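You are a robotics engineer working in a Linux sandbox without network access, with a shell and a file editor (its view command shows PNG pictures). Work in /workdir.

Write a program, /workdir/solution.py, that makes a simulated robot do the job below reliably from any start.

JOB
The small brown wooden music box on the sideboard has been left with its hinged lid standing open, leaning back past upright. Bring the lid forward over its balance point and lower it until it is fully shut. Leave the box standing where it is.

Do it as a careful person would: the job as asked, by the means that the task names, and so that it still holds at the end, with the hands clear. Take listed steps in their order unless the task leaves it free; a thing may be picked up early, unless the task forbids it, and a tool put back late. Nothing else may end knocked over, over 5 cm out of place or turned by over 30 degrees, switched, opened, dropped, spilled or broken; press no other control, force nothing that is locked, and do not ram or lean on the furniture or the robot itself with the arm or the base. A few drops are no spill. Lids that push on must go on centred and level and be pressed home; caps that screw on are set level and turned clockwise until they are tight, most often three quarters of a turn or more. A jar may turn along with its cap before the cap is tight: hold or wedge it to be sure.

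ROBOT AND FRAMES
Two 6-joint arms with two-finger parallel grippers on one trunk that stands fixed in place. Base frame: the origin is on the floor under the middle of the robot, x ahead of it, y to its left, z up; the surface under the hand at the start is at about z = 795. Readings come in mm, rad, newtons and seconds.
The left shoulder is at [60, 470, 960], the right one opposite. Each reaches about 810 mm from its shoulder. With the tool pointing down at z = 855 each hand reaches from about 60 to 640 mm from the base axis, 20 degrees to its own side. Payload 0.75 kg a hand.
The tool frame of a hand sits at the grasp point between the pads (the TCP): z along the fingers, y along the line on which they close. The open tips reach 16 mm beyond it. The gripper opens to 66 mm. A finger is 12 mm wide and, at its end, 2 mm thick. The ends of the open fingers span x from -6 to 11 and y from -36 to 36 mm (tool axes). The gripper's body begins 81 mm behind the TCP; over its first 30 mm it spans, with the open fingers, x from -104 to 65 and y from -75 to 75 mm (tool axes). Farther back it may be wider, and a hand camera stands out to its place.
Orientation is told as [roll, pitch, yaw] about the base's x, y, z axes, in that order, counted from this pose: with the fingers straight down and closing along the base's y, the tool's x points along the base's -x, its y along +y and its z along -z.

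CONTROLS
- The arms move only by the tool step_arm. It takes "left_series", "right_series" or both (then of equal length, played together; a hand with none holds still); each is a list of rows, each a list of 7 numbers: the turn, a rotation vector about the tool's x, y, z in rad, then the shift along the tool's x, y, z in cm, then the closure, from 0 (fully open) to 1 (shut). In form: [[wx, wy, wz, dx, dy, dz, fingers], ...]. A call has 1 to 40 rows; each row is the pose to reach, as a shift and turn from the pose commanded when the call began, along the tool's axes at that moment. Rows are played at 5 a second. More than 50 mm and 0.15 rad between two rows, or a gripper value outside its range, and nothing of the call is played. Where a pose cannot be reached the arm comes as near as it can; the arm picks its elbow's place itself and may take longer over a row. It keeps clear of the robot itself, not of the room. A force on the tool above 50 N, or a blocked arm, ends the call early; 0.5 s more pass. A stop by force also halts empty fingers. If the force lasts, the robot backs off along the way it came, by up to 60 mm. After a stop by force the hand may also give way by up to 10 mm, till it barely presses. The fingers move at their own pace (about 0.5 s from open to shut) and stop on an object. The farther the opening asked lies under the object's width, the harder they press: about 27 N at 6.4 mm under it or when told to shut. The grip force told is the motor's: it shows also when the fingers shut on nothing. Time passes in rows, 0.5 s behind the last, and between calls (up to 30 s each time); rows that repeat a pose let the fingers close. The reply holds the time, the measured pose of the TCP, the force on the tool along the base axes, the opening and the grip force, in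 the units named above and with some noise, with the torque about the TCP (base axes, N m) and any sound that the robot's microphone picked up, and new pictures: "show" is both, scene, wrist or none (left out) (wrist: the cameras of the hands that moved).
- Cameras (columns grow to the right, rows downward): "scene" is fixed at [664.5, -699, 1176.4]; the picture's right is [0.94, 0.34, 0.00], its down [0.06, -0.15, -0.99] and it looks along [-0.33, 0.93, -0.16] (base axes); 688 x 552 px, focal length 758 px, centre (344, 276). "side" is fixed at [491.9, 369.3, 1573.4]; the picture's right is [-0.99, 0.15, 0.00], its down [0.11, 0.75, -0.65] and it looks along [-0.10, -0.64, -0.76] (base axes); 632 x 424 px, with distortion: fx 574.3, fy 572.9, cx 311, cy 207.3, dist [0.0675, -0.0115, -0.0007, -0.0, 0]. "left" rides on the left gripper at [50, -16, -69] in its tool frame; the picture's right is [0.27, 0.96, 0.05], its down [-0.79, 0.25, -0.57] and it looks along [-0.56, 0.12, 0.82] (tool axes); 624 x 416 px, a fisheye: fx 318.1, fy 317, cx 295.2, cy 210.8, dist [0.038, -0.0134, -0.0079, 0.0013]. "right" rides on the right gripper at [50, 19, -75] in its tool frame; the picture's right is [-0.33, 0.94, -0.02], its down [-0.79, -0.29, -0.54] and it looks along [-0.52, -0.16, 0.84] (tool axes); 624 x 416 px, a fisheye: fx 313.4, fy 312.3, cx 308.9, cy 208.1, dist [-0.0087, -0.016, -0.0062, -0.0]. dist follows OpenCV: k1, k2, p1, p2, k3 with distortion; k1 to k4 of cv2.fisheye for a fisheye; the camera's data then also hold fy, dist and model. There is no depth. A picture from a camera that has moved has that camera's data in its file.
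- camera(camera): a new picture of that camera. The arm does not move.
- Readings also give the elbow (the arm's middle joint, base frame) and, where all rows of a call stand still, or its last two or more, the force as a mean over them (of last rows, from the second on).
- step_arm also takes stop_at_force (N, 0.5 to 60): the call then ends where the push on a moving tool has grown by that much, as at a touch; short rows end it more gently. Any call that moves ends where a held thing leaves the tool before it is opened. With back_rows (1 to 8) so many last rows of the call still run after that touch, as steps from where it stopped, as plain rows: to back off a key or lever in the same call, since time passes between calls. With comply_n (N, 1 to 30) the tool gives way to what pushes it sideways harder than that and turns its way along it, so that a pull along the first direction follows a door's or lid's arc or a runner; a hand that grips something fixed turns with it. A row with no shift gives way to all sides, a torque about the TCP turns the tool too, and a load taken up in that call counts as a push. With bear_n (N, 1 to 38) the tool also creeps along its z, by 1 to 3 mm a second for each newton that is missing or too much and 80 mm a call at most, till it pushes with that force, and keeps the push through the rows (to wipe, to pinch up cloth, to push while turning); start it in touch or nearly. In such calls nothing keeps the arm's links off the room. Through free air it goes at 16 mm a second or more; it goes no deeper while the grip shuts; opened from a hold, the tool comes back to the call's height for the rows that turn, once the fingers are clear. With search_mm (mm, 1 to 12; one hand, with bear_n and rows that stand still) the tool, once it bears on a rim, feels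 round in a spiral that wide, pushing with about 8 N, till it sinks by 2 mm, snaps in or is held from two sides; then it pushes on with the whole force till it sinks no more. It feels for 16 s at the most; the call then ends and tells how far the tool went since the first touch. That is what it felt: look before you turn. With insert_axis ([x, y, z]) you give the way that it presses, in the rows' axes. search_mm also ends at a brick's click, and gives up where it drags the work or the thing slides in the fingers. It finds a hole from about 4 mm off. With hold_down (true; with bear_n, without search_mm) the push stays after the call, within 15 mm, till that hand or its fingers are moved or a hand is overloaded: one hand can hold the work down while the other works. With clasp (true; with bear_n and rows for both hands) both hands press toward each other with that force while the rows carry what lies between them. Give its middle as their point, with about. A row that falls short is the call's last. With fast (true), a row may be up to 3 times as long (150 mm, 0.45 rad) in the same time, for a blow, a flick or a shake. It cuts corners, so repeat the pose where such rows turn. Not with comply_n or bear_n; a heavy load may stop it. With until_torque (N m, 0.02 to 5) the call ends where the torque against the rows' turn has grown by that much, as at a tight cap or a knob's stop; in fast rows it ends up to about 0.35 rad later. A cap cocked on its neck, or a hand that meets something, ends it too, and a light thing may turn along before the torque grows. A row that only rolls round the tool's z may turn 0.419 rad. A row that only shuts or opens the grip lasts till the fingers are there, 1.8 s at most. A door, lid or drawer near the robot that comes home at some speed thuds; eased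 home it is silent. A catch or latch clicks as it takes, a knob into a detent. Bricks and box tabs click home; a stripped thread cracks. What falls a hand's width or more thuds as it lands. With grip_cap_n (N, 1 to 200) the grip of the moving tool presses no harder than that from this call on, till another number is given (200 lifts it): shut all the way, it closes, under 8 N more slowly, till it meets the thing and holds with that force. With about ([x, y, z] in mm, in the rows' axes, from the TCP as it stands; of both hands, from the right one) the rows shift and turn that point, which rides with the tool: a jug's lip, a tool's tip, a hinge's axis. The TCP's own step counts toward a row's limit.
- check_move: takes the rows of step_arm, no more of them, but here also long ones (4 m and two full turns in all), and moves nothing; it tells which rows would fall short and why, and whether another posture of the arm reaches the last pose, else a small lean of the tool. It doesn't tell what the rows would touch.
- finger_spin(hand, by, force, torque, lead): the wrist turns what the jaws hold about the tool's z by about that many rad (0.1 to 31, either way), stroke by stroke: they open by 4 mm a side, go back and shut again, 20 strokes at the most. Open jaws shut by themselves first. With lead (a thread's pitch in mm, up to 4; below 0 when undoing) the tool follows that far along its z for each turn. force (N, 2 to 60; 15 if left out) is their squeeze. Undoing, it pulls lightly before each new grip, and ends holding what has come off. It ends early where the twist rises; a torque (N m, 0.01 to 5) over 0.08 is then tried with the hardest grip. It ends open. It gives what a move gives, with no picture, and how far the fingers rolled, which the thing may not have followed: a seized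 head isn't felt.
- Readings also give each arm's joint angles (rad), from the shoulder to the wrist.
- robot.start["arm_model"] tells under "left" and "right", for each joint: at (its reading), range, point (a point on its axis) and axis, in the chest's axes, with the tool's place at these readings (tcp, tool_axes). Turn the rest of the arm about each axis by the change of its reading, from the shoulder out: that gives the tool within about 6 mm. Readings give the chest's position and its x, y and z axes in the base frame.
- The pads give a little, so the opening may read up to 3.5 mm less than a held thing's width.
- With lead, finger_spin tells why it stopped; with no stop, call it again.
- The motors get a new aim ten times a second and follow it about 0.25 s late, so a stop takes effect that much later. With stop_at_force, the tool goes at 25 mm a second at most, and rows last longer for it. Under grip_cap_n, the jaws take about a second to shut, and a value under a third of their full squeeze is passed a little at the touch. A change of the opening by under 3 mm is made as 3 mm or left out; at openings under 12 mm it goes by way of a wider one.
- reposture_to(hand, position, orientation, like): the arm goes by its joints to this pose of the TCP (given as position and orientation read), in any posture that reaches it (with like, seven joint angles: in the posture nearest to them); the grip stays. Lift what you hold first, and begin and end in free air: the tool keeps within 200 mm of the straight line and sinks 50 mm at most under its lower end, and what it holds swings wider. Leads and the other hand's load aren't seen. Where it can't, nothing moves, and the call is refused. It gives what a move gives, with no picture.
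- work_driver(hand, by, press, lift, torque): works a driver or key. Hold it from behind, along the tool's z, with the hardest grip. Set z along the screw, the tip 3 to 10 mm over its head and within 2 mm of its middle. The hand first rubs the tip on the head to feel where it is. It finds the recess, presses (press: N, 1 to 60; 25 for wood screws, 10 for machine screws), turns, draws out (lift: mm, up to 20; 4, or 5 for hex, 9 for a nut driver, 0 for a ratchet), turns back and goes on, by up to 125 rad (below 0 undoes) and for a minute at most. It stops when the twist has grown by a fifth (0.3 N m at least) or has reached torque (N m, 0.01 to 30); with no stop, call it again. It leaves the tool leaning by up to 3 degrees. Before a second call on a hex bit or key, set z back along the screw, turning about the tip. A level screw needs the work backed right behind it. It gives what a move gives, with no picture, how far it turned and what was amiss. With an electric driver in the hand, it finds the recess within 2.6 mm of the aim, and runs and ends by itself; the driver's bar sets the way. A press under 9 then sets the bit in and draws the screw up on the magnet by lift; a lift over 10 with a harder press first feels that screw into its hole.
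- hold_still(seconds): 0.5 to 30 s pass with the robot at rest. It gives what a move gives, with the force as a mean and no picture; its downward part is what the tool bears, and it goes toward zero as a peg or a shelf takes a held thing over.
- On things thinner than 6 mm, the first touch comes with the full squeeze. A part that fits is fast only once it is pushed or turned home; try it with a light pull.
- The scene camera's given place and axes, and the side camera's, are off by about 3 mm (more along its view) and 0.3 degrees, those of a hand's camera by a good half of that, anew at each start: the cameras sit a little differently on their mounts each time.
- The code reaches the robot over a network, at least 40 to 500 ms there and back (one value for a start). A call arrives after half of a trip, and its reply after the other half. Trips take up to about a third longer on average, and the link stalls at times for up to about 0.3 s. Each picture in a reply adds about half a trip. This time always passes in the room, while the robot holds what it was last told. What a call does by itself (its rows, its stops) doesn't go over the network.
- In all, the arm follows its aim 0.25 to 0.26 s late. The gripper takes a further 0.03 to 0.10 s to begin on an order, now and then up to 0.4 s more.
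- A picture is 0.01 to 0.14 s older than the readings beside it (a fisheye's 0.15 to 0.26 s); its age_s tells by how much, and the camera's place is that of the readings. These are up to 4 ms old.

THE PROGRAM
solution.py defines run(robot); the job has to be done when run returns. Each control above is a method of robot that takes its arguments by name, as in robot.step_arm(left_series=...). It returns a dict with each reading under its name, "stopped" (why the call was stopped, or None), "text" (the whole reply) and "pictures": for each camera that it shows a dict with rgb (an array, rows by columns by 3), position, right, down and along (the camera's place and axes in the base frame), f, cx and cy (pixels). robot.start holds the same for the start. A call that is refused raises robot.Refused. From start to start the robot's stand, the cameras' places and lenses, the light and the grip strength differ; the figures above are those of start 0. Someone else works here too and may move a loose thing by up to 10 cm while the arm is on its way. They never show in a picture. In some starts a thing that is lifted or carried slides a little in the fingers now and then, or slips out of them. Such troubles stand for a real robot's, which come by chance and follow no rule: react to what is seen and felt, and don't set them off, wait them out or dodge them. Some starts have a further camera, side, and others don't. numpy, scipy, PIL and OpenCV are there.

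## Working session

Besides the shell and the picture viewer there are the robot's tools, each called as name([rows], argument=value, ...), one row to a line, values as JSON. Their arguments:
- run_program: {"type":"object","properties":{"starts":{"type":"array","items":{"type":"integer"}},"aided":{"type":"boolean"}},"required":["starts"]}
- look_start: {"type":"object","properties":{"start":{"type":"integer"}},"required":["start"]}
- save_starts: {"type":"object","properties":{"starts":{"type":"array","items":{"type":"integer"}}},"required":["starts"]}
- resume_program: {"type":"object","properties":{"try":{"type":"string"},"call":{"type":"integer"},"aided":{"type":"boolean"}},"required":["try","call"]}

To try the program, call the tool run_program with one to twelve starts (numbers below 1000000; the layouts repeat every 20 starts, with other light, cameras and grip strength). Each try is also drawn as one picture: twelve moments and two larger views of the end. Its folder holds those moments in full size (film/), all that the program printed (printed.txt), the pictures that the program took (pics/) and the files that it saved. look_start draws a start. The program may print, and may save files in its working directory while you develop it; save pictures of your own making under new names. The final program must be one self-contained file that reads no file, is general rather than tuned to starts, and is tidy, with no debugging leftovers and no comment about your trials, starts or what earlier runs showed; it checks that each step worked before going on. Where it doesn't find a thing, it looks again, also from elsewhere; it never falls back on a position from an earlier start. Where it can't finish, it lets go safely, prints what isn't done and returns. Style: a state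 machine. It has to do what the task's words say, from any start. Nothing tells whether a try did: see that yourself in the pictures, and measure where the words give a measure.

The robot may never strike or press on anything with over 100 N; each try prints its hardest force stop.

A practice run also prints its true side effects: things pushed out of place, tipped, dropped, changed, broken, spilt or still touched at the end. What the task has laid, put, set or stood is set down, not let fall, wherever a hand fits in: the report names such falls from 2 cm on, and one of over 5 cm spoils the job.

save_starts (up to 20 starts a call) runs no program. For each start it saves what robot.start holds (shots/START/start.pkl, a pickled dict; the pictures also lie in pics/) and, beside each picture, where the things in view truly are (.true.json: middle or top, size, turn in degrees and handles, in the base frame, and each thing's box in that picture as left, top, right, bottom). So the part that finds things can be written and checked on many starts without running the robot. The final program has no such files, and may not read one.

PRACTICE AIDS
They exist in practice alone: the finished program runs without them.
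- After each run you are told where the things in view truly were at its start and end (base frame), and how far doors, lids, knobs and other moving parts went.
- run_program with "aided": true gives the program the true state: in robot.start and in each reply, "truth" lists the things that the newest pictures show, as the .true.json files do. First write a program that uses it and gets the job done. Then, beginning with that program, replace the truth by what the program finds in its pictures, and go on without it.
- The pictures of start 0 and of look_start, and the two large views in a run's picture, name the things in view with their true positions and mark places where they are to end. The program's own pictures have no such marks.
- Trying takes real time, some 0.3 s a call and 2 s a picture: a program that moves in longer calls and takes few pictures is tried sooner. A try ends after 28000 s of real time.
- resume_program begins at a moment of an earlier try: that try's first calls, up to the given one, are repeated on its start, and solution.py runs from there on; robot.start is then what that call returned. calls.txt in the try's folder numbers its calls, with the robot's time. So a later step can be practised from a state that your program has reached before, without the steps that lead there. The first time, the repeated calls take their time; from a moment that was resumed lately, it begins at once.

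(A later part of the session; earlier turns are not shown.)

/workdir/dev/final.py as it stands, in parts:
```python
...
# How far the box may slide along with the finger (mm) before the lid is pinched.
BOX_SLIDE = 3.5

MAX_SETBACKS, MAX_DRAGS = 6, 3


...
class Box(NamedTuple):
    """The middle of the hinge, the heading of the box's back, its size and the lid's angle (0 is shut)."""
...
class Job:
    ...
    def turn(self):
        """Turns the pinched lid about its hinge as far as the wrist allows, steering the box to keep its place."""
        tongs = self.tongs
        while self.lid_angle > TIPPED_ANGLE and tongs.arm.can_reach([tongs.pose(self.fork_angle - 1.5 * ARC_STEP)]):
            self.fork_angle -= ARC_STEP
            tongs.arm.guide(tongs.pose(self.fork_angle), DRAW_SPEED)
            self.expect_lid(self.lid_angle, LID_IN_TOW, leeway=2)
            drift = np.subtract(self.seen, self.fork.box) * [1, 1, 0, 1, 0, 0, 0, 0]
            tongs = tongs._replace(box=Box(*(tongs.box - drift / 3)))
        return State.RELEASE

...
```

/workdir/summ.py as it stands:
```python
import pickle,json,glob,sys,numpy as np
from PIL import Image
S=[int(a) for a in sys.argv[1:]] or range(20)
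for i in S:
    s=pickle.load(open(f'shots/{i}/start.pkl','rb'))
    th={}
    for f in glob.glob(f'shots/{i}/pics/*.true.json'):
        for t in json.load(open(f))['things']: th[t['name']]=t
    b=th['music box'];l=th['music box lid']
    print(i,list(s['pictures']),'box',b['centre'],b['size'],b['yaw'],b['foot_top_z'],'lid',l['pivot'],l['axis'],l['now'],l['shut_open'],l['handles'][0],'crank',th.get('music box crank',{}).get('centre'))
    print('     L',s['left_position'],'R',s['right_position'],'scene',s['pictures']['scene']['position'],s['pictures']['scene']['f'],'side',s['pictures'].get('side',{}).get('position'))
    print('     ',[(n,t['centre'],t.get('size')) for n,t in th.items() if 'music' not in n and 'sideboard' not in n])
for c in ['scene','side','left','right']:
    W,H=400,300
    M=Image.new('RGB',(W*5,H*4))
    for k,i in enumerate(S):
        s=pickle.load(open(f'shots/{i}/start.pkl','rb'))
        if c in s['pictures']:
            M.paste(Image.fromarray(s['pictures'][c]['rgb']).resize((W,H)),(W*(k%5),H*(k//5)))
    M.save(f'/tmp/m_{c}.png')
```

```bash
cd /workdir && cat dev/wrap.py dev/force.py dev/half.py dev/summ.py; ls; ls runs | tail -30
```

```text
# ---- dev wrapper
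import pickle
class Tracer:
    def __init__(s, robot, drop=()):
        s.r=robot; s.Refused=robot.Refused; s.start=dict(robot.start)
        s.start['pictures']={k:v for k,v in robot.start['pictures'].items() if k not in drop}
        s.job=None; s.pics=[]; s.state=''
    def log(s,*a): print(*a,file=open('trace.txt','a'))
    def camera(s,**k):
        r=s.r.camera(**k); s.pics.append((s.state,r,{n:a.reading for n,a in s.job.arms.items()})); return r
    def check_move(s,**k):
        r=s.r.check_move(**k); s.log('check',list(k),r['text']); return r
    def step_arm(s,**k):
        r=s.r.step_arm(**k); side=[n for n in k if n.endswith('series')][0][:-7]
        c=s.job.arms[side].command; row=np.array(k[side+'_series'][-1]); cp=c.position+c.axes@row[3:6]*10
        T={t['name']:t for t in r.get('truth') or []}
        extra=[l for l in r['text'].split('\n') if not l.startswith(('left_','right_','chest','t:')) and 'allow' not in l]
        p=np.array(r[side+'_position'])
        s.log(s.state,side[0],'t',r['t'],'p',p,'err',(p-cp).round(1),'rot',np.degrees(Rotation.from_matrix(tool_pose(r,side).axes@(c.axes@Rotation.from_rotvec(row[:3]).as_matrix()).T).as_rotvec()).round(1),'g',r[side+'_finger_gap'],'q',np.degrees(r[side+'_joint angles'][3:]).round(),'F',r[side+'_ft_force'],'lid',T.get('music box lid',{}).get('now'),T.get('music box',{}).get('centre'),T.get('music box',{}).get('yaw'),extra)
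        if extra: print(s.state,extra)
        return r
_track=track
def track(views,box):
    s=_track(views,box)
    print('TRACK',(s.box.hinge-box.hinge).round(1),np.degrees([s.box.heading-box.heading,s.box.angle]).round(1),{k:round(float(v),2) for k,v in s.agreement.items()},file=open('trace.txt','a'))
    return s
def run(robot):
    np.set_printoptions(suppress=True,linewidth=200)
    t=Tracer(robot,DROP); job=Job(t); t.job=job
    t.log('aim',job.aim.round())
    for st in State:
        n=st.name.lower()
        if hasattr(job,n):
            def w(f=getattr(job,n),n=n):
                t.state=n; r=f()
                if n=='survey' and job.sighting: t.log('box',np.round(job.sighting.box,2),job.sighting.agreement)
                if n=='hover': print(job.fork.arm.side,'lean',np.degrees(job.fork.lean).round(),'cams',len(job.cameras))
                return r
            setattr(job,n,w)
    job.run()
    pickle.dump(dict(start=robot.start,pics=t.pics),open('pics.pkl','wb'))

_draw=Job.draw_lid
def _forced(self):
    global BOX_SLIDE
    _draw(self)
    if self.fork.box.angle-self.seen.angle>np.radians(3): BOX_SLIDE=-99
Job.draw_lid=_forced

_run=run
def run(robot):
    global DROP
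    DROP=('side',) if int(abs(robot.start['pictures']['scene']['position'][1]))%2 else ()
    _run(robot)
import glob,re,sys,numpy as np
for f in sorted(glob.glob(f'/workdir/runs/{sys.argv[1]}_*/trace.txt')):
    rows=[]
    for l in open(f):
        m=re.search(r'lid (\S+) \[([^\]]*)\] (\S+)',l)
        if m and m[1]!='None': rows.append((l.split()[0],float(m[1]),np.array(eval('['+m[2]+']')),float(m[3]),float(re.search(r' g (\S+)',l)[1])))
    p0,y0=rows[0][2:4]
    d=[np.linalg.norm((r[2]-p0)[:2]) for r in rows]
    T=[r for r in rows if r[0]=='turn']
    pr=open(f.replace('trace','printed')).read()
    print(f.split('/')[-2],re.findall(r'(\w+ lean \S+ cams \d)',pr)[0],'maxshift %.0f end %.0f'%(max(d),d[-1]),'lift',max(r[2][2]-p0[2] for r in rows),'maxturn',max(abs(r[3]-y0) for r in rows),'end',rows[-1][3]-y0,'lid',rows[-1][1],'turn',(T[0][1],T[-1][1],T[0][4]) if T else None,'thud' if 'thud' in pr else '',re.findall(r'[A-Z]+: .*',pr))
crops.py
dev
pics
runs
shots
solution.py
start0
summ.py
014_start318
014_start319
015_start313
016_start313
017_start313
018_start313
019_start313
019_start400
019_start401
019_start402
019_start403
019_start404
019_start405
019_start406
019_start407
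019_start408
019_start409
019_start414
020_start313
020_start401
020_start403
020_start408
020_start410
020_start411
020_start412
020_start414
020_start415
020_start416
020_start417
020_start418
```

```bash
cd /workdir && for s in 408 411; do echo == $s; grep -E "^(pinch|turn|release|TRACK|tip)" runs/020_start$s/trace.txt | cut -c1-230 | sed -n '8,48p'; done
```

```text
== 408
TRACK [0.  0.2 0.3] [  0.1 100.4] {'scene': 0.53, 'right': 0.79, 'side': 0.82}
tip l t 38.5 p [498.8 101.8 927.9] err [2.2 1.2 0.7] rot [-0.2 -0.1  0.2] g 66.0 q [63. -5. 65. -1.] F [-4.0, 5.9, -1.1] lid 100.0 [499.0, 47.0, 814.0] -43.0 []
TRACK [0.  0.2 0.3] [  0.2 100.4] {'scene': 0.56, 'right': 0.79, 'side': 0.81}
tip l t 41.5 p [495.6 101.2 927.6] err [ 2.7  5.5 -3.3] rot [0.3 0.2 0.5] g 66.0 q [63. -5. 66.  0.] F [-12.3, 14.2, -4.2] lid 98.4 [499.0, 47.0, 814.0] -43.0 []
TRACK [-0.   0.2  0.2] [ 0.1 98.7] {'scene': 0.54, 'right': 0.8, 'side': 0.82}
tip l t 45.0 p [491.6  92.9 937.1] err [2.2 4.  1.6] rot [-0.  -0.1  0.5] g 66.0 q [62. -5. 67.  1.] F [-17.8, 20.1, -4.7] lid 93.8 [499.0, 47.0, 814.0] -43.0 []
TRACK [0.1 0.1 0.4] [-0.  94.2] {'scene': 0.57, 'right': 0.8, 'side': 0.83}
pinch l t 48.1 p [492.4  92.8 935.7] err [-1.4 -0.9  1.6] rot [ 0.4 -0.1 -0.1] g 66.0 q [61. -4. 68. -0.] F [-20.2, 17.8, -5.0] lid 93.6 [499.0, 47.0, 814.0] -43.0 []
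pinch l t 49.7 p [500.1  99.7 936. ] err [-0.7 -2.2  0.6] rot [ 0.  -0.3 -0.3] g 66.0 q [61. -2. 67. -3.] F [1.7, -1.7, 2.1] lid 93.6 [499.0, 47.0, 814.0] -43.0 []
pinch l t 51.0 p [504.1 106.4 935.3] err [-0.7 -1.7 -2.5] rot [ 0.2 -0.1 -0. ] g 66.0 q [61. -1. 68. -4.] F [-1.8, 0.1, -1.2] lid 93.6 [499.0, 47.0, 814.0] -43.0 []
pinch l t 54.4 p [504.2 106.7 935.3] err [-0.6 -1.4 -2.5] rot [-0.2  0.4  0.5] g 10.9 q [61. -0. 68. -3.] F [0.3, -0.1, 1.4] lid 88.8 [499.0, 47.0, 814.0] -43.0 []
turn l t 56.3 p [498.4 100.8 934.4] err [-0.2  0.3 -4. ] rot [-0.1  0.5  0.4] g 10.4 q [62. -7. 68.  0.] F [3.3, -2.2, 0.6] lid 81.4 [500.0, 48.0, 814.0] -44.0 []
TRACK [2.  1.7 0.8] [-0.7 81.1] {'scene': 0.49, 'right': 0.86, 'side': 0.91}
turn l t 59.8 p [492.1  94.9 934. ] err [-0.3  1.  -3.5] rot [-0.   1.   0.4] g 10.4 q [ 62. -13.  68.   4.] F [-12.5, 14.5, -5.8] lid 77.4 [500.0, 48.0, 815.0] -44.0 []
TRACK [1.9 1.5 2.6] [-0.7 74.8] {'scene': 0.45, 'right': 0.8, 'side': 0.84}
turn l t 63.3 p [486.1  87.2 935.8] err [-0.3 -0.3  0.1] rot [-0.2  0.5 -0.4] g 10.4 q [ 62. -19.  69.   8.] F [2.0, 0.0, 1.6] lid 75.1 [500.0, 46.0, 818.0] -45.0 []
TRACK [ 3.7 -0.4  5. ] [-2.3 69. ] {'scene': 0.38, 'right': 0.75, 'side': 0.72}
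turn l t 66.9 p [479.7  83.4 929.9] err [-0.2  2.1 -3.4] rot [ 0.2  0.7 -0. ] g 10.4 q [ 62. -26.  70.  12.] F [-11.1, 16.2, -5.2] lid 68.1 [500.0, 47.0, 817.0] -44.0 []
TRACK [ 2.6 -0.   5.2] [-1.8 62.4] {'scene': 0.42, 'right': 0.73, 'side': 0.81}
turn l t 70.4 p [474.   79.1 925.8] err [-0.1  3.8 -4.3] rot [ 0.3  0.6 -0.2] g 10.4 q [ 61. -32.  72.  16.] F [-14.6, 22.7, -5.8] lid 62.7 [499.0, 47.0, 817.0] -44.0 []
TRACK [1.9 0.8 6.2] [-1.1 56.4] {'scene': 0.33, 'right': 0.68, 'side': 0.81}
turn l t 73.9 p [468.1  73.9 920.9] err [-0.8  4.6 -5.3] rot [0.5 1.  0.5] g 10.4 q [ 60. -37.  76.  19.] F [-15.6, 27.5, -5.6] lid 57.3 [498.0, 46.0, 817.0] -43.0 []
TRACK [0.8 1.7 6.5] [ 0.  49.9] {'scene': 0.28, 'right': 0.65, 'side': 0.84}
turn l t 77.5 p [464.4  68.4 916.3] err [ 0.1  4.6 -5.4] rot [0.6 1.3 0.5] g 10.4 q [ 58. -42.  78.  21.] F [-15.6, 29.2, -4.8] lid 51.5 [498.0, 45.0, 818.0] -43.0 []
TRACK [0.2 2.2 8.5] [ 0.9 46.6] {'scene': 0.25, 'right': 0.39, 'side': 0.83}
turn l t 80.9 p [459.9  62.9 912. ] err [-0.2  4.2 -4.5] rot [0.6 1.2 0.4] g 10.4 q [ 57. -47.  80.  23.] F [-16.0, 28.5, -3.1] lid 47.1 [497.0, 44.0, 819.0] -42.0 []
TRACK [-0.3 -1.1  1.7] [ 0.5 49.9] {'scene': 0.25, 'right': 0.29, 'side': 0.69}
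release l t 84.5 p [459.9  59.6 915.3] err [-0.2  0.9 -1.2] rot [ 0.5  0.1 -0. ] g 66.0 q [ 56. -48.  80.  23.] F [-5.2, 8.3, 0.5] lid 48.2 [497.0, 45.0, 814.0] -42.0 []
release l t 85.8 p [459.4  59.6 904.3] err [ -2.2  -0.9 -17. ] rot [1.6 0.6 0.3] g 66.0 q [ 57. -42.  78.  21.] F [15.2, -26.8, -1.3] lid 48.2 [497.0, 45.0, 814.0] -42.0 []
release l t 87.3 p [461.8  60.5 909. ] err [ -1.4  -1.8 -17.1] rot [1.7 0.8 0. ] g 66.0 q [ 58. -36.  75.  18.] F [16.4, -26.3, -1.0] lid 48.2 [497.0, 45.0, 814.0] -42.0 []
release l t 88.6 p [464.1  63.  914. ] err [ -0.7  -1.  -16.9] rot [1.3 0.9 0.2] g 66.0 q [ 59. -29.  73.  16.] F [17.4, -26.2, -0.6] lid 48.2 [497.0, 45.0, 814.0] -42.0 []
release l t 90.0 p [465.4  65.1 917.8] err [ -0.9  -0.7 -17.8] rot [ 1.8  1.  -0. ] g 66.0 q [ 59. -22.  71.  12.] F [16.0, -21.9, -0.2] lid 48.2 [497.0, 45.0, 814.0] -42.0 []
release l t 91.3 p [467.   66.4 922.9] err [ -0.9  -1.2 -17.5] rot [1.4 1.  0. ] g 66.0 q [ 60. -14.  70.   8.] F [18.8, -22.9, 1.6] lid 48.2 [497.0, 45.0, 814.0] -42.0 []
release l t 92.6 p [468.   68.8 925.6] err [ -1.5  -0.6 -19.6] rot [1.7 1.3 0. ] g 66.0 q [60. -6. 70.  4.] F [9.6, -10.3, -2.6] lid 48.2 [497.0, 45.0, 814.0] -42.0 []
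TRACK [-2.3 -0.5  1.5] [ 1.2 47.4] {'scene': 0.7, 'right': 0.76, 'side': 0.86}
TRACK [-2.3 -0.6  1.5] [ 1.2 47.4] {'scene': 0.66, 'right': 0.76, 'side': 0.86}
TRACK [-2.3 -0.6  1.5] [ 1.2 47.5] {'scene': 0.62, 'right': 0.77, 'side': 0.86}
TRACK [-2.4 -0.6  1.5] [ 1.3 47.6] {'scene': 0.68, 'right': 0.75, 'side': 0.85}
TRACK [-2.3 -0.6  1.8] [ 1.2 47.3] {'scene': 0.7, 'right': 0.74, 'side': 0.86}
TRACK [-2.3 -0.6  1.6] [ 1.1 47.4] {'scene': 0.68, 'right': 0.74, 'side': 0.85}
TRACK [-2.5 -0.8  1.5] [ 1.3 46. ] {'scene': 0.67, 'right': 0.75, 'side': 0.84}
== 411
TRACK [-0.2 -0.1  0.3] [ 0.1 92.6] {'scene': 0.56, 'right': 0.89, 'side': 0.73}
tip l t 38.0 p [495.7  66.8 964.3] err [  0.9   1.2 -22.9] rot [ 1.2  1.9 -0.1] g 66.1 q [ 68.   6.  53. -21.] F [1.0, -0.3, -8.3] lid 92.5 [490.0, 12.0, 849.0] -58.0 []
TRACK [-0.1 -0.1  0.3] [ 0.  92.6] {'scene': 0.55, 'right': 0.9, 'side': 0.73}
tip l t 41.1 p [492.2  63.2 971.1] err [  1.3   1.5 -25.1] rot [1.4 2.  0.2] g 66.1 q [ 67.   5.  55. -20.] F [0.4, 0.5, -9.0] lid 90.4 [490.0, 12.0, 849.0] -58.0 []
TRACK [-0.2 -0.1  0.4] [ 0.  90.4] {'scene': 0.58, 'right': 0.88, 'side': 0.67}
tip l t 44.1 p [488.9  60.9 975.3] err [  2.    2.  -24.6] rot [1.5 1.9 0.2] g 66.1 q [ 67.   5.  55. -20.] F [3.0, 0.5, -8.3] lid 88.1 [490.0, 12.0, 849.0] -58.0 []
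TRACK [-0.2 -0.1  0.5] [-0.1 88.2] {'scene': 0.59, 'right': 0.88, 'side': 0.64}
pinch l t 47.0 p [ 491.    61.7 1003.5] err [-0.7  1.   1.8] rot [-0.4 -0.1 -0.3] g 66.1 q [ 62.   3.  61. -19.] F [-17.7, 16.1, -6.7] lid 87.9 [490.0, 12.0, 849.0] -58.0 []
pinch l t 49.1 p [497.8  62.7 982.8] err [-1.4 -1.   0.7] rot [-0.6  0.2 -0.1] g 66.1 q [ 59.   1.  63. -18.] F [-19.5, 16.7, -5.9] lid 87.9 [490.0, 12.0, 849.0] -58.0 []
pinch l t 50.4 p [503.8  67.2 982.1] err [-1.8 -0.6  1.9] rot [-0.6  0.2 -0.1] g 66.1 q [ 53.  -0.  69. -18.] F [-20.1, 17.6, -7.8] lid 87.9 [490.0, 12.0, 849.0] -58.0 []
pinch l t 53.7 p [505.1  68.  981.7] err [-0.5  0.2  1.5] rot [-0.3  0.2 -0. ] g 11.5 q [ 53.  -1.  69. -18.] F [-15.1, 13.2, -0.2] lid 83.6 [490.0, 12.0, 849.0] -58.0 []
turn l t 55.4 p [498.7  64.1 979.4] err [1.1 1.1 0.3] rot [-0.2  0.9  0.3] g 11.5 q [ 56.  -7.  67. -14.] F [11.0, -11.0, 13.3] lid 78.4 [491.0, 12.0, 849.0] -59.0 []
TRACK [ 0.3 -0.4  1.3] [-0.2 78.8] {'scene': 0.59, 'right': 0.86, 'side': 0.66}
turn l t 58.6 p [490.9  59.9 976. ] err [ 0.2  0.8 -1.3] rot [0.1 0.8 0.6] g 11.5 q [ 59. -14.  64. -10.] F [10.5, -13.0, 10.8] lid 72.2 [491.0, 12.0, 849.0] -59.0 []
TRACK [ 1.2 -0.1  0.9] [-0.5 72.5] {'scene': 0.59, 'right': 0.84, 'side': 0.68}
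turn l t 62.5 p [485.4  56.4 971.4] err [ 1.8  1.4 -3.3] rot [0.4 0.6 0.6] g 11.2 q [ 63. -22.  62.  -5.] F [9.7, -12.9, 10.3] lid 65.9 [493.0, 13.0, 849.0] -60.0 []
TRACK [ 2.8 -0.7  1.3] [-1.7 65.9] {'scene': 0.55, 'right': 0.82, 'side': 0.67}
turn l t 65.8 p [478.5  52.4 966.4] err [ 2.3  1.6 -5.1] rot [0.3 1.  0.5] g 10.8 q [ 65. -29.  61.  -0.] F [8.7, -11.9, 7.2] lid 59.7 [493.0, 13.0, 849.0] -61.0 []
TRACK [ 4.3 -1.1  1.4] [-2.5 59.1] {'scene': 0.53, 'right': 0.83, 'side': 0.67}
turn l t 69.2 p [471.5  48.1 965.5] err [ 2.9  1.5 -2. ] rot [-0.1  1.   0.3] g 10.5 q [ 67. -36.  61.   5.] F [2.1, 1.8, -0.9] lid 57.1 [494.0, 12.0, 852.0] -62.0 []
TRACK [ 3.4 -4.4  6.1] [-3.5 53.4] {'scene': 0.37, 'right': 0.74, 'side': 0.64}
turn l t 72.5 p [462.7  43.5 961.4] err [ 1.   0.4 -1.5] rot [-0.2  0.9  0.3] g 10.5 q [ 68. -44.  63.  11.] F [1.6, 1.2, 1.6] lid 53.0 [492.0, 11.0, 853.0] -62.0 []
TRACK [ 0.7 -5.3  8.6] [-2.6 47.9] {'scene': 0.32, 'right': 0.68, 'side': 0.59}
turn l t 75.7 p [455.8  41.1 955.3] err [-0.5  0.8 -2.3] rot [-0.5  1.   0.6] g 10.5 q [ 69. -50.  65.  17.] F [-2.7, 7.1, 0.6] lid 48.1 [491.0, 11.0, 853.0] -61.0 []
TRACK [-1.5 -4.9  9. ] [-2.  42.3] {'scene': 0.38, 'right': 0.57, 'side': 0.58}
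release l t 78.8 p [456.5  39.8 957.4] err [ 0.2 -0.5 -0.2] rot [-0.1  0.2  0.1] g 65.5 q [ 69. -51.  64.  17.] F [-3.3, 8.9, -1.3] lid 48.5 [493.0, 12.0, 849.0] -61.0 []
release l t 79.9 p [456.6  38.2 944.6] err [  0.1  -2.4 -16.7] rot [1.3 0.7 0.1] g 65.5 q [ 70. -45.  61.  14.] F [11.5, -22.8, -1.9] lid 48.5 [493.0, 12.0, 849.0] -61.0 []
release l t 80.9 p [456.6  38.9 948.3] err [ -0.2  -2.  -16.6] rot [ 1.6  0.9 -0.1] g 65.5 q [ 71. -39.  58.  10.] F [12.8, -22.6, -1.2] lid 48.5 [493.0, 12.0, 849.0] -61.0 []
release l t 82.1 p [456.9  39.5 951.5] err [ -0.1  -1.6 -17. ] rot [1.3 1.  0. ] g 65.5 q [ 71. -31.  56.   6.] F [12.8, -21.5, -0.2] lid 48.5 [493.0, 12.0, 849.0] -61.0 []
release l t 83.1 p [456.5  39.1 955.8] err [ -0.8  -2.3 -16.3] rot [1.3 1.2 0.1] g 65.5 q [ 72. -23.  54.   2.] F [13.8, -19.1, 0.4] lid 48.5 [493.0, 12.0, 849.0] -61.0 []
release l t 84.2 p [456.1  39.5 957.9] err [ -1.4  -2.1 -17.9] rot [1.5 1.3 0.1] g 65.5 q [ 72. -15.  52.  -3.] F [12.6, -16.6, 0.0] lid 48.5 [493.0, 12.0, 849.0] -61.0 []
release l t 85.3 p [456.9  40.8 961.5] err [ -0.9  -1.1 -17.9] rot [1.7 1.5 0.2] g 65.5 q [72. -6. 52. -9.] F [12.2, -16.1, -0.7] lid 48.5 [493.0, 12.0, 849.0] -61.0 []
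release l t 86.5 p [457.4  40.3 965.8] err [ -0.6  -1.8 -17.2] rot [1.4 1.4 0.1] g 65.5 q [ 72.   2.  51. -15.] F [16.3, -17.9, 1.0] lid 48.5 [493.0, 12.0, 849.0] -61.0 []
TRACK [ 3.8 -0.8  0.4] [-2.6 48.4] {'scene': 0.44, 'right': 0.88, 'side': 0.73}
TRACK [ 3.8 -0.9  0.4] [-2.6 48.4] {'scene': 0.44, 'right': 0.88, 'side': 0.73}
TRACK [ 3.6 -0.9  0.5] [-2.3 44.3] {'scene': 0.47, 'right': 0.9, 'side': 0.73}
TRACK [ 3.3 -0.9  0.7] [-2.1 40. ] {'scene': 0.56, 'right': 0.83, 'side': 0.73}
TRACK [ 3.3 -0.9  1. ] [-2.1 36. ] {'scene': 0.58, 'right': 0.81, 'side': 0.73}
TRACK [ 3.3 -1.3  1.1] [-2.2 33.6] {'scene': 0.57, 'right': 0.85, 'side': 0.72}
TRACK [ 3.3 -1.4  1.1] [-2.2 27.7] {'scene': 0.56, 'right': 0.86, 'side': 0.72}
TRACK [ 3.2 -0.4  0.8] [-2.  23.4] {'scene': 0.55, 'right': 0.82, 'side': 0.71}
```

```bash
cd /workdir && python - <<'E'
s=open('dev/final.py').read()
s=s.replace("""            drift = np.subtract(self.seen, self.fork.box) * [1, 1, 0, 1, 0, 0, 0, 0]
            tongs = tongs._replace(box=Box(*(tongs.box - drift / 3)))
""","""            box, drift = tongs.box, Box(*np.subtract(self.seen, self.fork.box))
            box = box._replace(x=box.x - STEERING * drift.x, y=box.y - STEERING * drift.y,
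                               z=box.z - max(drift.z - BOX_LIFT, 0), heading=box.heading - STEERING * drift.heading)
            tongs = tongs._replace(box=box)
""")
s=s.replace("""BOX_SLIDE = 3.5
""","""BOX_SLIDE = 3.5
# With the lid pinched: the share of the box's drift that each step takes back, and the rise (mm) that it lets pass.
STEERING, BOX_LIFT = 0.33, 2.0
""")
open('dev/final.py','w').write(s)
E
cat dev/final.py dev/wrap.py dev/force.py > solution.py; echo "DROP=()" >> solution.py; python -c "import solution"
```

```text
(no output)
```

run_program(starts=[408,411,403,313,401,415], aided=true)

```text
start 408: the program ran to its end; ended at 173 s after 159 calls; force stops 0; side effects: none; picture: runs/021_start408/film.png
truly, at the start (base frame, mm): music box lid middle [540.0, 91.0, 905.0], turned to 100.0 degrees (shut 0.0, open 100.0); music box drum middle [511.0, 59.0, 825.0], turned to 0.0 degrees (shut 0.0, open 360.0); framed print middle [550.0, 439.0, 877.0], turned -123.0 degrees; music box middle [499.0, 47.0, 814.0], turned -43.0 degrees; preserve jar lid middle [678.0, 158.0, 889.0], turned 92.0 degrees; preserve jar middle [678.0, 158.0, 833.0], turned 92.0 degrees; music box crank middle [582.0, -8.0, 802.0], turned to 0.0 degrees (shut 0.0, open 360.0); preserve jar lid middle [665.0, -153.0, 889.0], turned 2.0 degrees
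truly, at the end (base frame, mm): music box lid middle [495.0, 41.0, 860.0], turned to -0.0 degrees (shut 0.0, open 100.0); music box drum middle [510.0, 57.0, 825.0], turned to -0.7 degrees (shut 0.0, open 360.0); preserve jar lid middle [665.0, -153.0, 889.0], turned 2.0 degrees; music box middle [498.0, 44.0, 814.0], turned -43.0 degrees; framed print middle [550.0, 439.0, 877.0], turned -123.0 degrees; music box crank middle [582.0, -10.0, 802.0], turned to 0.0 degrees (shut 0.0, open 360.0); preserve jar lid middle [678.0, 158.0, 889.0], turned 92.0 degrees; preserve jar middle [665.0, -153.0, 833.0], turned 2.0 degrees
truly, parts that move: music box lid turns from 0 (shut) to 100 (open) degrees: 100 at the start, -0 to 100 on the way, -0 at the end; music box drum turns from 0 (shut) to 360 (open) degrees: 0 at the start, -0.7 to 0 on the way, -0.7 at the end; music box crank turns from 0 (shut) to 360 (open) degrees: 0 at the start, 0 to 0 on the way, 0 at the end; east sideboard drawer slides from 0 (shut) to 291 (open) mm: 0 at the start, 0 to 0 on the way, 0 at the end
The box is at [512.  53. 855.], its lid at 100 degrees.
left lean 15.0 cams 4
The box slides along, so the lid is taken between the fingers.
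Done: the lid is shut.

start 411: the program ran to its end; ended at 173 s after 153 calls; force stops 0; side effects: none; picture: runs/021_start411/film.png
truly, at the start (base frame, mm): music box lid middle [537.0, 41.0, 942.0], turned to 92.5 degrees (shut 0.0, open 100.0); music box drum middle [505.0, 21.0, 860.0], turned to 0.0 degrees (shut 0.0, open 360.0); music box middle [490.0, 12.0, 849.0], turned -58.0 degrees; music box crank middle [557.0, -63.0, 838.0], turned to -0.0 degrees (shut 0.0, open 360.0); dye jar lid middle [643.0, -199.0, 927.0], turned -38.0 degrees; preserve jar lid middle [640.0, 217.0, 907.0], turned 151.0 degrees; east sideboard drawer middle [449.0, -34.0, 691.0], slid to 0.0 (shut 0.0, open 299.0); framed print middle [602.0, 373.0, 916.0], turned -96.0 degrees; dye jar middle [643.0, -199.0, 871.0], turned -38.0 degrees; preserve jar middle [640.0, 217.0, 860.0], turned 151.0 degrees
truly, at the end (base frame, mm): music box lid middle [489.0, 10.0, 895.0], turned to -0.0 degrees (shut 0.0, open 100.0); dye jar lid middle [643.0, -199.0, 927.0], turned -38.0 degrees; music box drum middle [508.0, 21.0, 860.0], turned to -0.8 degrees (shut 0.0, open 360.0); framed print middle [602.0, 373.0, 916.0], turned -96.0 degrees; preserve jar lid middle [640.0, 217.0, 907.0], turned 151.0 degrees; music box middle [493.0, 12.0, 849.0], turned -60.0 degrees; music box crank middle [557.0, -65.0, 838.0], turned to -0.1 degrees (shut 0.0, open 360.0); dye jar middle [643.0, -199.0, 871.0], turned -38.0 degrees; preserve jar middle [640.0, 217.0, 860.0], turned 151.0 degrees
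truly, parts that move: music box lid turns from 0 (shut) to 100 (open) degrees: 92.5 at the start, -0 to 92.5 on the way, -0 at the end; music box drum turns from 0 (shut) to 360 (open) degrees: 0 at the start, -0.8 to 0 on the way, -0.8 at the end; music box crank turns from 0 (shut) to 360 (open) degrees: -0 at the start, -0.1 to -0 on the way, -0.1 at the end; east sideboard drawer slides from 0 (shut) to 299 (open) mm: 0 at the start, 0 to 0 on the way, 0 at the end
The box is at [505.  17. 895.], its lid at 92 degrees.
left lean 30.0 cams 4
The box slides along, so the lid is taken between the fingers.
Done: the lid is shut.

start 403: the program ran to its end; ended at 155 s after 147 calls; force stops 0; side effects: none; picture: runs/021_start403/film.png
truly, at the start (base frame, mm): music box lid middle [550.0, -66.0, 947.0], turned to 92.9 degrees (shut 0.0, open 100.0); music box crank middle [446.0, -92.0, 842.0], turned to -0.0 degrees (shut 0.0, open 360.0); music box drum middle [529.0, -35.0, 864.0], turned to 0.0 degrees (shut 0.0, open 360.0); music box middle [518.0, -20.0, 853.0], turned -145.0 degrees; east sideboard drawer middle [487.0, -60.0, 696.0], slid to 0.0 (shut 0.0, open 300.0); framed print middle [645.0, 345.0, 921.0], turned -35.0 degrees
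truly, at the end (base frame, mm): music box lid middle [512.0, -11.0, 899.0], turned to -0.0 degrees (shut 0.0, open 100.0); music box crank middle [442.0, -87.0, 842.0], turned to 0.0 degrees (shut 0.0, open 360.0); music box middle [515.0, -14.0, 853.0], turned -145.0 degrees; framed print middle [645.0, 345.0, 921.0], turned -35.0 degrees
truly, parts that move: music box lid turns from 0 (shut) to 100 (open) degrees: 92.9 at the start, -0 to 92.9 on the way, -0 at the end; music box crank turns from 0 (shut) to 360 (open) degrees: -0 at the start, -0 to -0 on the way, 0 at the end; music box drum turns from 0 (shut) to 360 (open) degrees: 0 at the start, 0 to 0 on the way, -0 at the end; east sideboard drawer slides from 0 (shut) to 300 (open) mm: 0 at the start, 0 to 0 on the way, 0 at the end
The box is at [528. -29. 887.], its lid at 94 degrees.
right lean 25.0 cams 4
The box slides along, so the lid is taken between the fingers.
Done: the lid is shut.

start 313: the program ran to its end; ended at 179 s after 165 calls; force stops 0; side effects: none; picture: runs/021_start313/film.png
truly, at the start (base frame, mm): music box lid middle [527.0, -33.0, 928.0], turned to 100.0 degrees (shut 0.0, open 100.0); music box drum middle [482.0, -30.0, 845.0], turned to -0.0 degrees (shut 0.0, open 360.0); music box middle [463.0, -29.0, 834.0], turned -94.0 degrees; music box crank middle [475.0, -133.0, 821.0], turned to -0.0 degrees (shut 0.0, open 360.0); framed print middle [546.0, 357.0, 899.0], turned -100.0 degrees
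truly, at the end (base frame, mm): music box lid middle [467.0, -34.0, 880.0], turned to -0.0 degrees (shut 0.0, open 100.0); music box crank middle [481.0, -139.0, 821.0], turned to -0.0 degrees (shut 0.0, open 360.0); framed print middle [546.0, 357.0, 899.0], turned -100.0 degrees; music box middle [472.0, -34.0, 834.0], turned -95.0 degrees
truly, parts that move: music box lid turns from 0 (shut) to 100 (open) degrees: 100 at the start, -0 to 100 on the way, -0 at the end; music box drum turns from 0 (shut) to 360 (open) degrees: -0 at the start, -0 to -0 on the way, -0 at the end; music box crank turns from 0 (shut) to 360 (open) degrees: -0 at the start, -0 to -0 on the way, -0 at the end; east sideboard drawer slides from 0 (shut) to 297 (open) mm: 0 at the start, 0 to 0 on the way, 0 at the end
The box is at [473. -29. 872.], its lid at 100 degrees.
right lean 35.0 cams 4
The box slides along, so the lid is taken between the fingers.
Done: the lid is shut.

start 401: the program ran to its end; ended at 187 s after 179 calls; force stops 0; side effects: none; picture: runs/021_start401/film.png
truly, at the start (base frame, mm): music box lid middle [539.0, 40.0, 846.0], turned to 100.0 degrees (shut 0.0, open 100.0); music box crank middle [469.0, -32.0, 751.0], turned to 0.0 degrees (shut 0.0, open 360.0); framed print middle [523.0, 405.0, 821.0], turned -47.0 degrees; music box drum middle [500.0, 54.0, 772.0], turned to 0.0 degrees (shut 0.0, open 360.0); music box middle [485.0, 60.0, 762.0], turned -110.0 degrees
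truly, at the end (base frame, mm): music box lid middle [490.0, 55.0, 804.0], turned to -0.0 degrees (shut 0.0, open 100.0); framed print middle [523.0, 405.0, 821.0], turned -47.0 degrees; music box crank middle [475.0, -38.0, 751.0], turned to -0.0 degrees (shut 0.0, open 360.0); music box middle [494.0, 54.0, 762.0], turned -112.0 degrees
truly, parts that move: music box lid turns from 0 (shut) to 100 (open) degrees: 100 at the start, -0 to 100 on the way, -0 at the end; music box crank turns from 0 (shut) to 360 (open) degrees: 0 at the start, 0 to 0 on the way, -0 at the end; music box drum turns from 0 (shut) to 360 (open) degrees: 0 at the start, -0.1 to 0 on the way, -0.1 at the end; east sideboard drawer slides from 0 (shut) to 270 (open) mm: 0 at the start, 0 to 0 on the way, 0 at the end
The box is at [498.  53. 803.], its lid at 100 degrees.
right lean 35.0 cams 4
The box slides along, so the lid is taken between the fingers.
Done: the lid is shut.

start 415: the program ran to its end; ended at 121 s after 149 calls; force stops 0; side effects: none; picture: runs/021_start415/film.png
truly, at the start (base frame, mm): music box lid middle [500.0, -15.0, 850.0], turned to 100.0 degrees (shut 0.0, open 100.0); music box drum middle [463.0, -33.0, 775.0], turned to 0.0 degrees (shut 0.0, open 360.0); music box middle [449.0, -40.0, 765.0], turned -64.0 degrees; framed print middle [525.0, 299.0, 825.0], turned -129.0 degrees; music box crank middle [504.0, -115.0, 754.0], turned to 0.0 degrees (shut 0.0, open 360.0); east sideboard drawer middle [404.0, -81.0, 619.0], slid to 0.0 (shut 0.0, open 274.0)
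truly, at the end (base frame, mm): music box lid middle [442.0, -46.0, 808.0], turned to -0.0 degrees (shut 0.0, open 100.0); framed print middle [525.0, 299.0, 825.0], turned -129.0 degrees; music box drum middle [460.0, -37.0, 775.0], turned to -0.2 degrees (shut 0.0, open 360.0); music box middle [446.0, -44.0, 765.0], turned -63.0 degrees; music box crank middle [501.0, -119.0, 754.0], turned to 0.0 degrees (shut 0.0, open 360.0); dye jar lid middle [602.0, -354.0, 835.0], turned -80.0 degrees
truly, parts that move: music box lid turns from 0 (shut) to 100 (open) degrees: 100 at the start, -0 to 100 on the way, -0 at the end; music box drum turns from 0 (shut) to 360 (open) degrees: 0 at the start, -0.2 to 0 on the way, -0.2 at the end; music box crank turns from 0 (shut) to 360 (open) degrees: 0 at the start, 0 to 0 on the way, 0 at the end; east sideboard drawer slides from 0 (shut) to 274 (open) mm: 0 at the start, 0 to 0 on the way, 0 at the end
The box is at [463. -33. 798.], its lid at 99 degrees.
left lean 20.0 cams 4
The box slides along, so the lid is taken between the fingers.
ease ['heard: thud']
Done: the lid is shut.
```

```bash
cd /workdir && python dev/summ.py 021; grep -E "^(turn|TRACK)" runs/021_start408/trace.txt | cut -c1-230 | sed -n '8,26p'; cat dev/final.py dev/wrap.py dev/half.py > solution.py
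```

```text
021_start313 right lean 35.0 cams 4 maxshift 10 end 10 lift 0.0 maxturn 4.0 end -1.0 lid -0.0 turn (89.9, 42.0, 10.7)  []
021_start401 right lean 35.0 cams 4 maxshift 11 end 11 lift 0.0 maxturn 2.0 end -2.0 lid -0.0 turn (94.5, 47.5, 10.4)  []
021_start403 right lean 25.0 cams 4 maxshift 7 end 7 lift 2.0 maxturn 0.0 end 0.0 lid -0.0 turn (74.2, 41.7, 10.5)  []
021_start408 left lean 15.0 cams 4 maxshift 3 end 3 lift 1.0 maxturn 1.0 end 0.0 lid -0.0 turn (82.3, 45.4, 10.7)  []
021_start411 left lean 30.0 cams 4 maxshift 3 end 3 lift 3.0 maxturn 4.0 end -2.0 lid -0.0 turn (77.2, 44.6, 11.5)  []
021_start415 left lean 20.0 cams 4 maxshift 6 end 5 lift 0.0 maxturn 1.0 end 1.0 lid -0.0 turn (81.2, 44.0, 9.7) thud []
TRACK [0.1 0.2 0.4] [-0.  94.7] {'scene': 0.57, 'right': 0.8, 'side': 0.83}
turn l t 57.0 p [500.1 100.2 938.9] err [ 0.6 -0.9  0.4] rot [-0.3  0.3  0.1] g 10.7 q [61. -6. 68. -0.] F [7.4, -7.0, 4.6] lid 82.3 [500.0, 47.0, 814.0] -44.0 []
TRACK [2.2 0.7 0.3] [-0.7 82.6] {'scene': 0.47, 'right': 0.86, 'side': 0.93}
turn l t 60.4 p [493.5  94.4 936.8] err [ 0.3 -0.4 -0.8] rot [-0.4  0.4  0.1] g 10.4 q [ 62. -12.  68.   4.] F [5.1, -5.0, 1.4] lid 76.8 [500.0, 47.0, 814.0] -44.0 []
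TRACK [2.3 0.9 0.9] [-0.7 76.3] {'scene': 0.47, 'right': 0.84, 'side': 0.87}
turn l t 63.9 p [486.8  89.4 933.9] err [-0.2  0.8 -2. ] rot [-0.1  0.9  0.3] g 10.4 q [ 62. -19.  69.   8.] F [-4.5, 6.5, -0.4] lid 71.1 [500.0, 47.0, 814.0] -44.0 []
TRACK [1.7 1.2 1.4] [-0.7 70.9] {'scene': 0.53, 'right': 0.76, 'side': 0.89}
turn l t 67.3 p [480.8  83.  931.7] err [-0.4  0.7 -1.9] rot [-0.2  0.6  0.2] g 10.4 q [ 62. -25.  70.  12.] F [-0.6, 2.5, -1.7] lid 66.8 [500.0, 46.0, 815.0] -44.0 []
TRACK [ 2.1 -0.1  2.8] [-1. 64.] {'scene': 0.52, 'right': 0.75, 'side': 0.9}
turn l t 70.9 p [475.   79.3 925.4] err [-0.5  2.7 -4.2] rot [-0.   0.9  0.4] g 10.4 q [ 62. -31.  72.  16.] F [-15.0, 24.1, -1.1] lid 60.4 [499.0, 47.0, 814.0] -43.0 []
TRACK [0.3 1.1 1.8] [ 0.5 59.1] {'scene': 0.47, 'right': 0.69, 'side': 0.91}
turn l t 74.1 p [470.2  73.4 920.4] err [-0.5  2.2 -5.4] rot [0.1 0.9 0.6] g 10.4 q [ 61. -37.  74.  19.] F [-16.4, 25.4, -0.5] lid 55.2 [499.0, 45.0, 814.0] -43.0 []
TRACK [ 0.2 -0.4  2.3] [ 0.5 53.4] {'scene': 0.33, 'right': 0.67, 'side': 0.92}
turn l t 77.4 p [465.4  68.9 917.1] err [-0.7  2.4 -3.9] rot [0.  0.9 0.5] g 10.7 q [ 60. -42.  76.  21.] F [-13.6, 25.3, 0.4] lid 51.7 [498.0, 44.0, 815.0] -43.0 []
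TRACK [ 0.9 -0.2  3.8] [ 0.1 47.9] {'scene': 0.22, 'right': 0.48, 'side': 0.92}
turn l t 80.9 p [461.6  65.9 909.5] err [-0.   3.9 -4.7] rot [0.1 0.7 0.8] g 10.7 q [ 59. -47.  78.  24.] F [-13.3, 26.3, -1.3] lid 45.4 [498.0, 44.0, 814.0] -43.0 []
TRACK [ 0.1 -0.7  2.4] [ 0.4 42.9] {'scene': 0.19, 'right': 0.39, 'side': 0.92}
TRACK [-0.6 -1.7  1.6] [ 0.5 44.5] {'scene': 0.65, 'right': 0.78, 'side': 0.88}
TRACK [-0.7 -1.7  1.2] [ 0.6 44.8] {'scene': 0.61, 'right': 0.78, 'side': 0.86}
```

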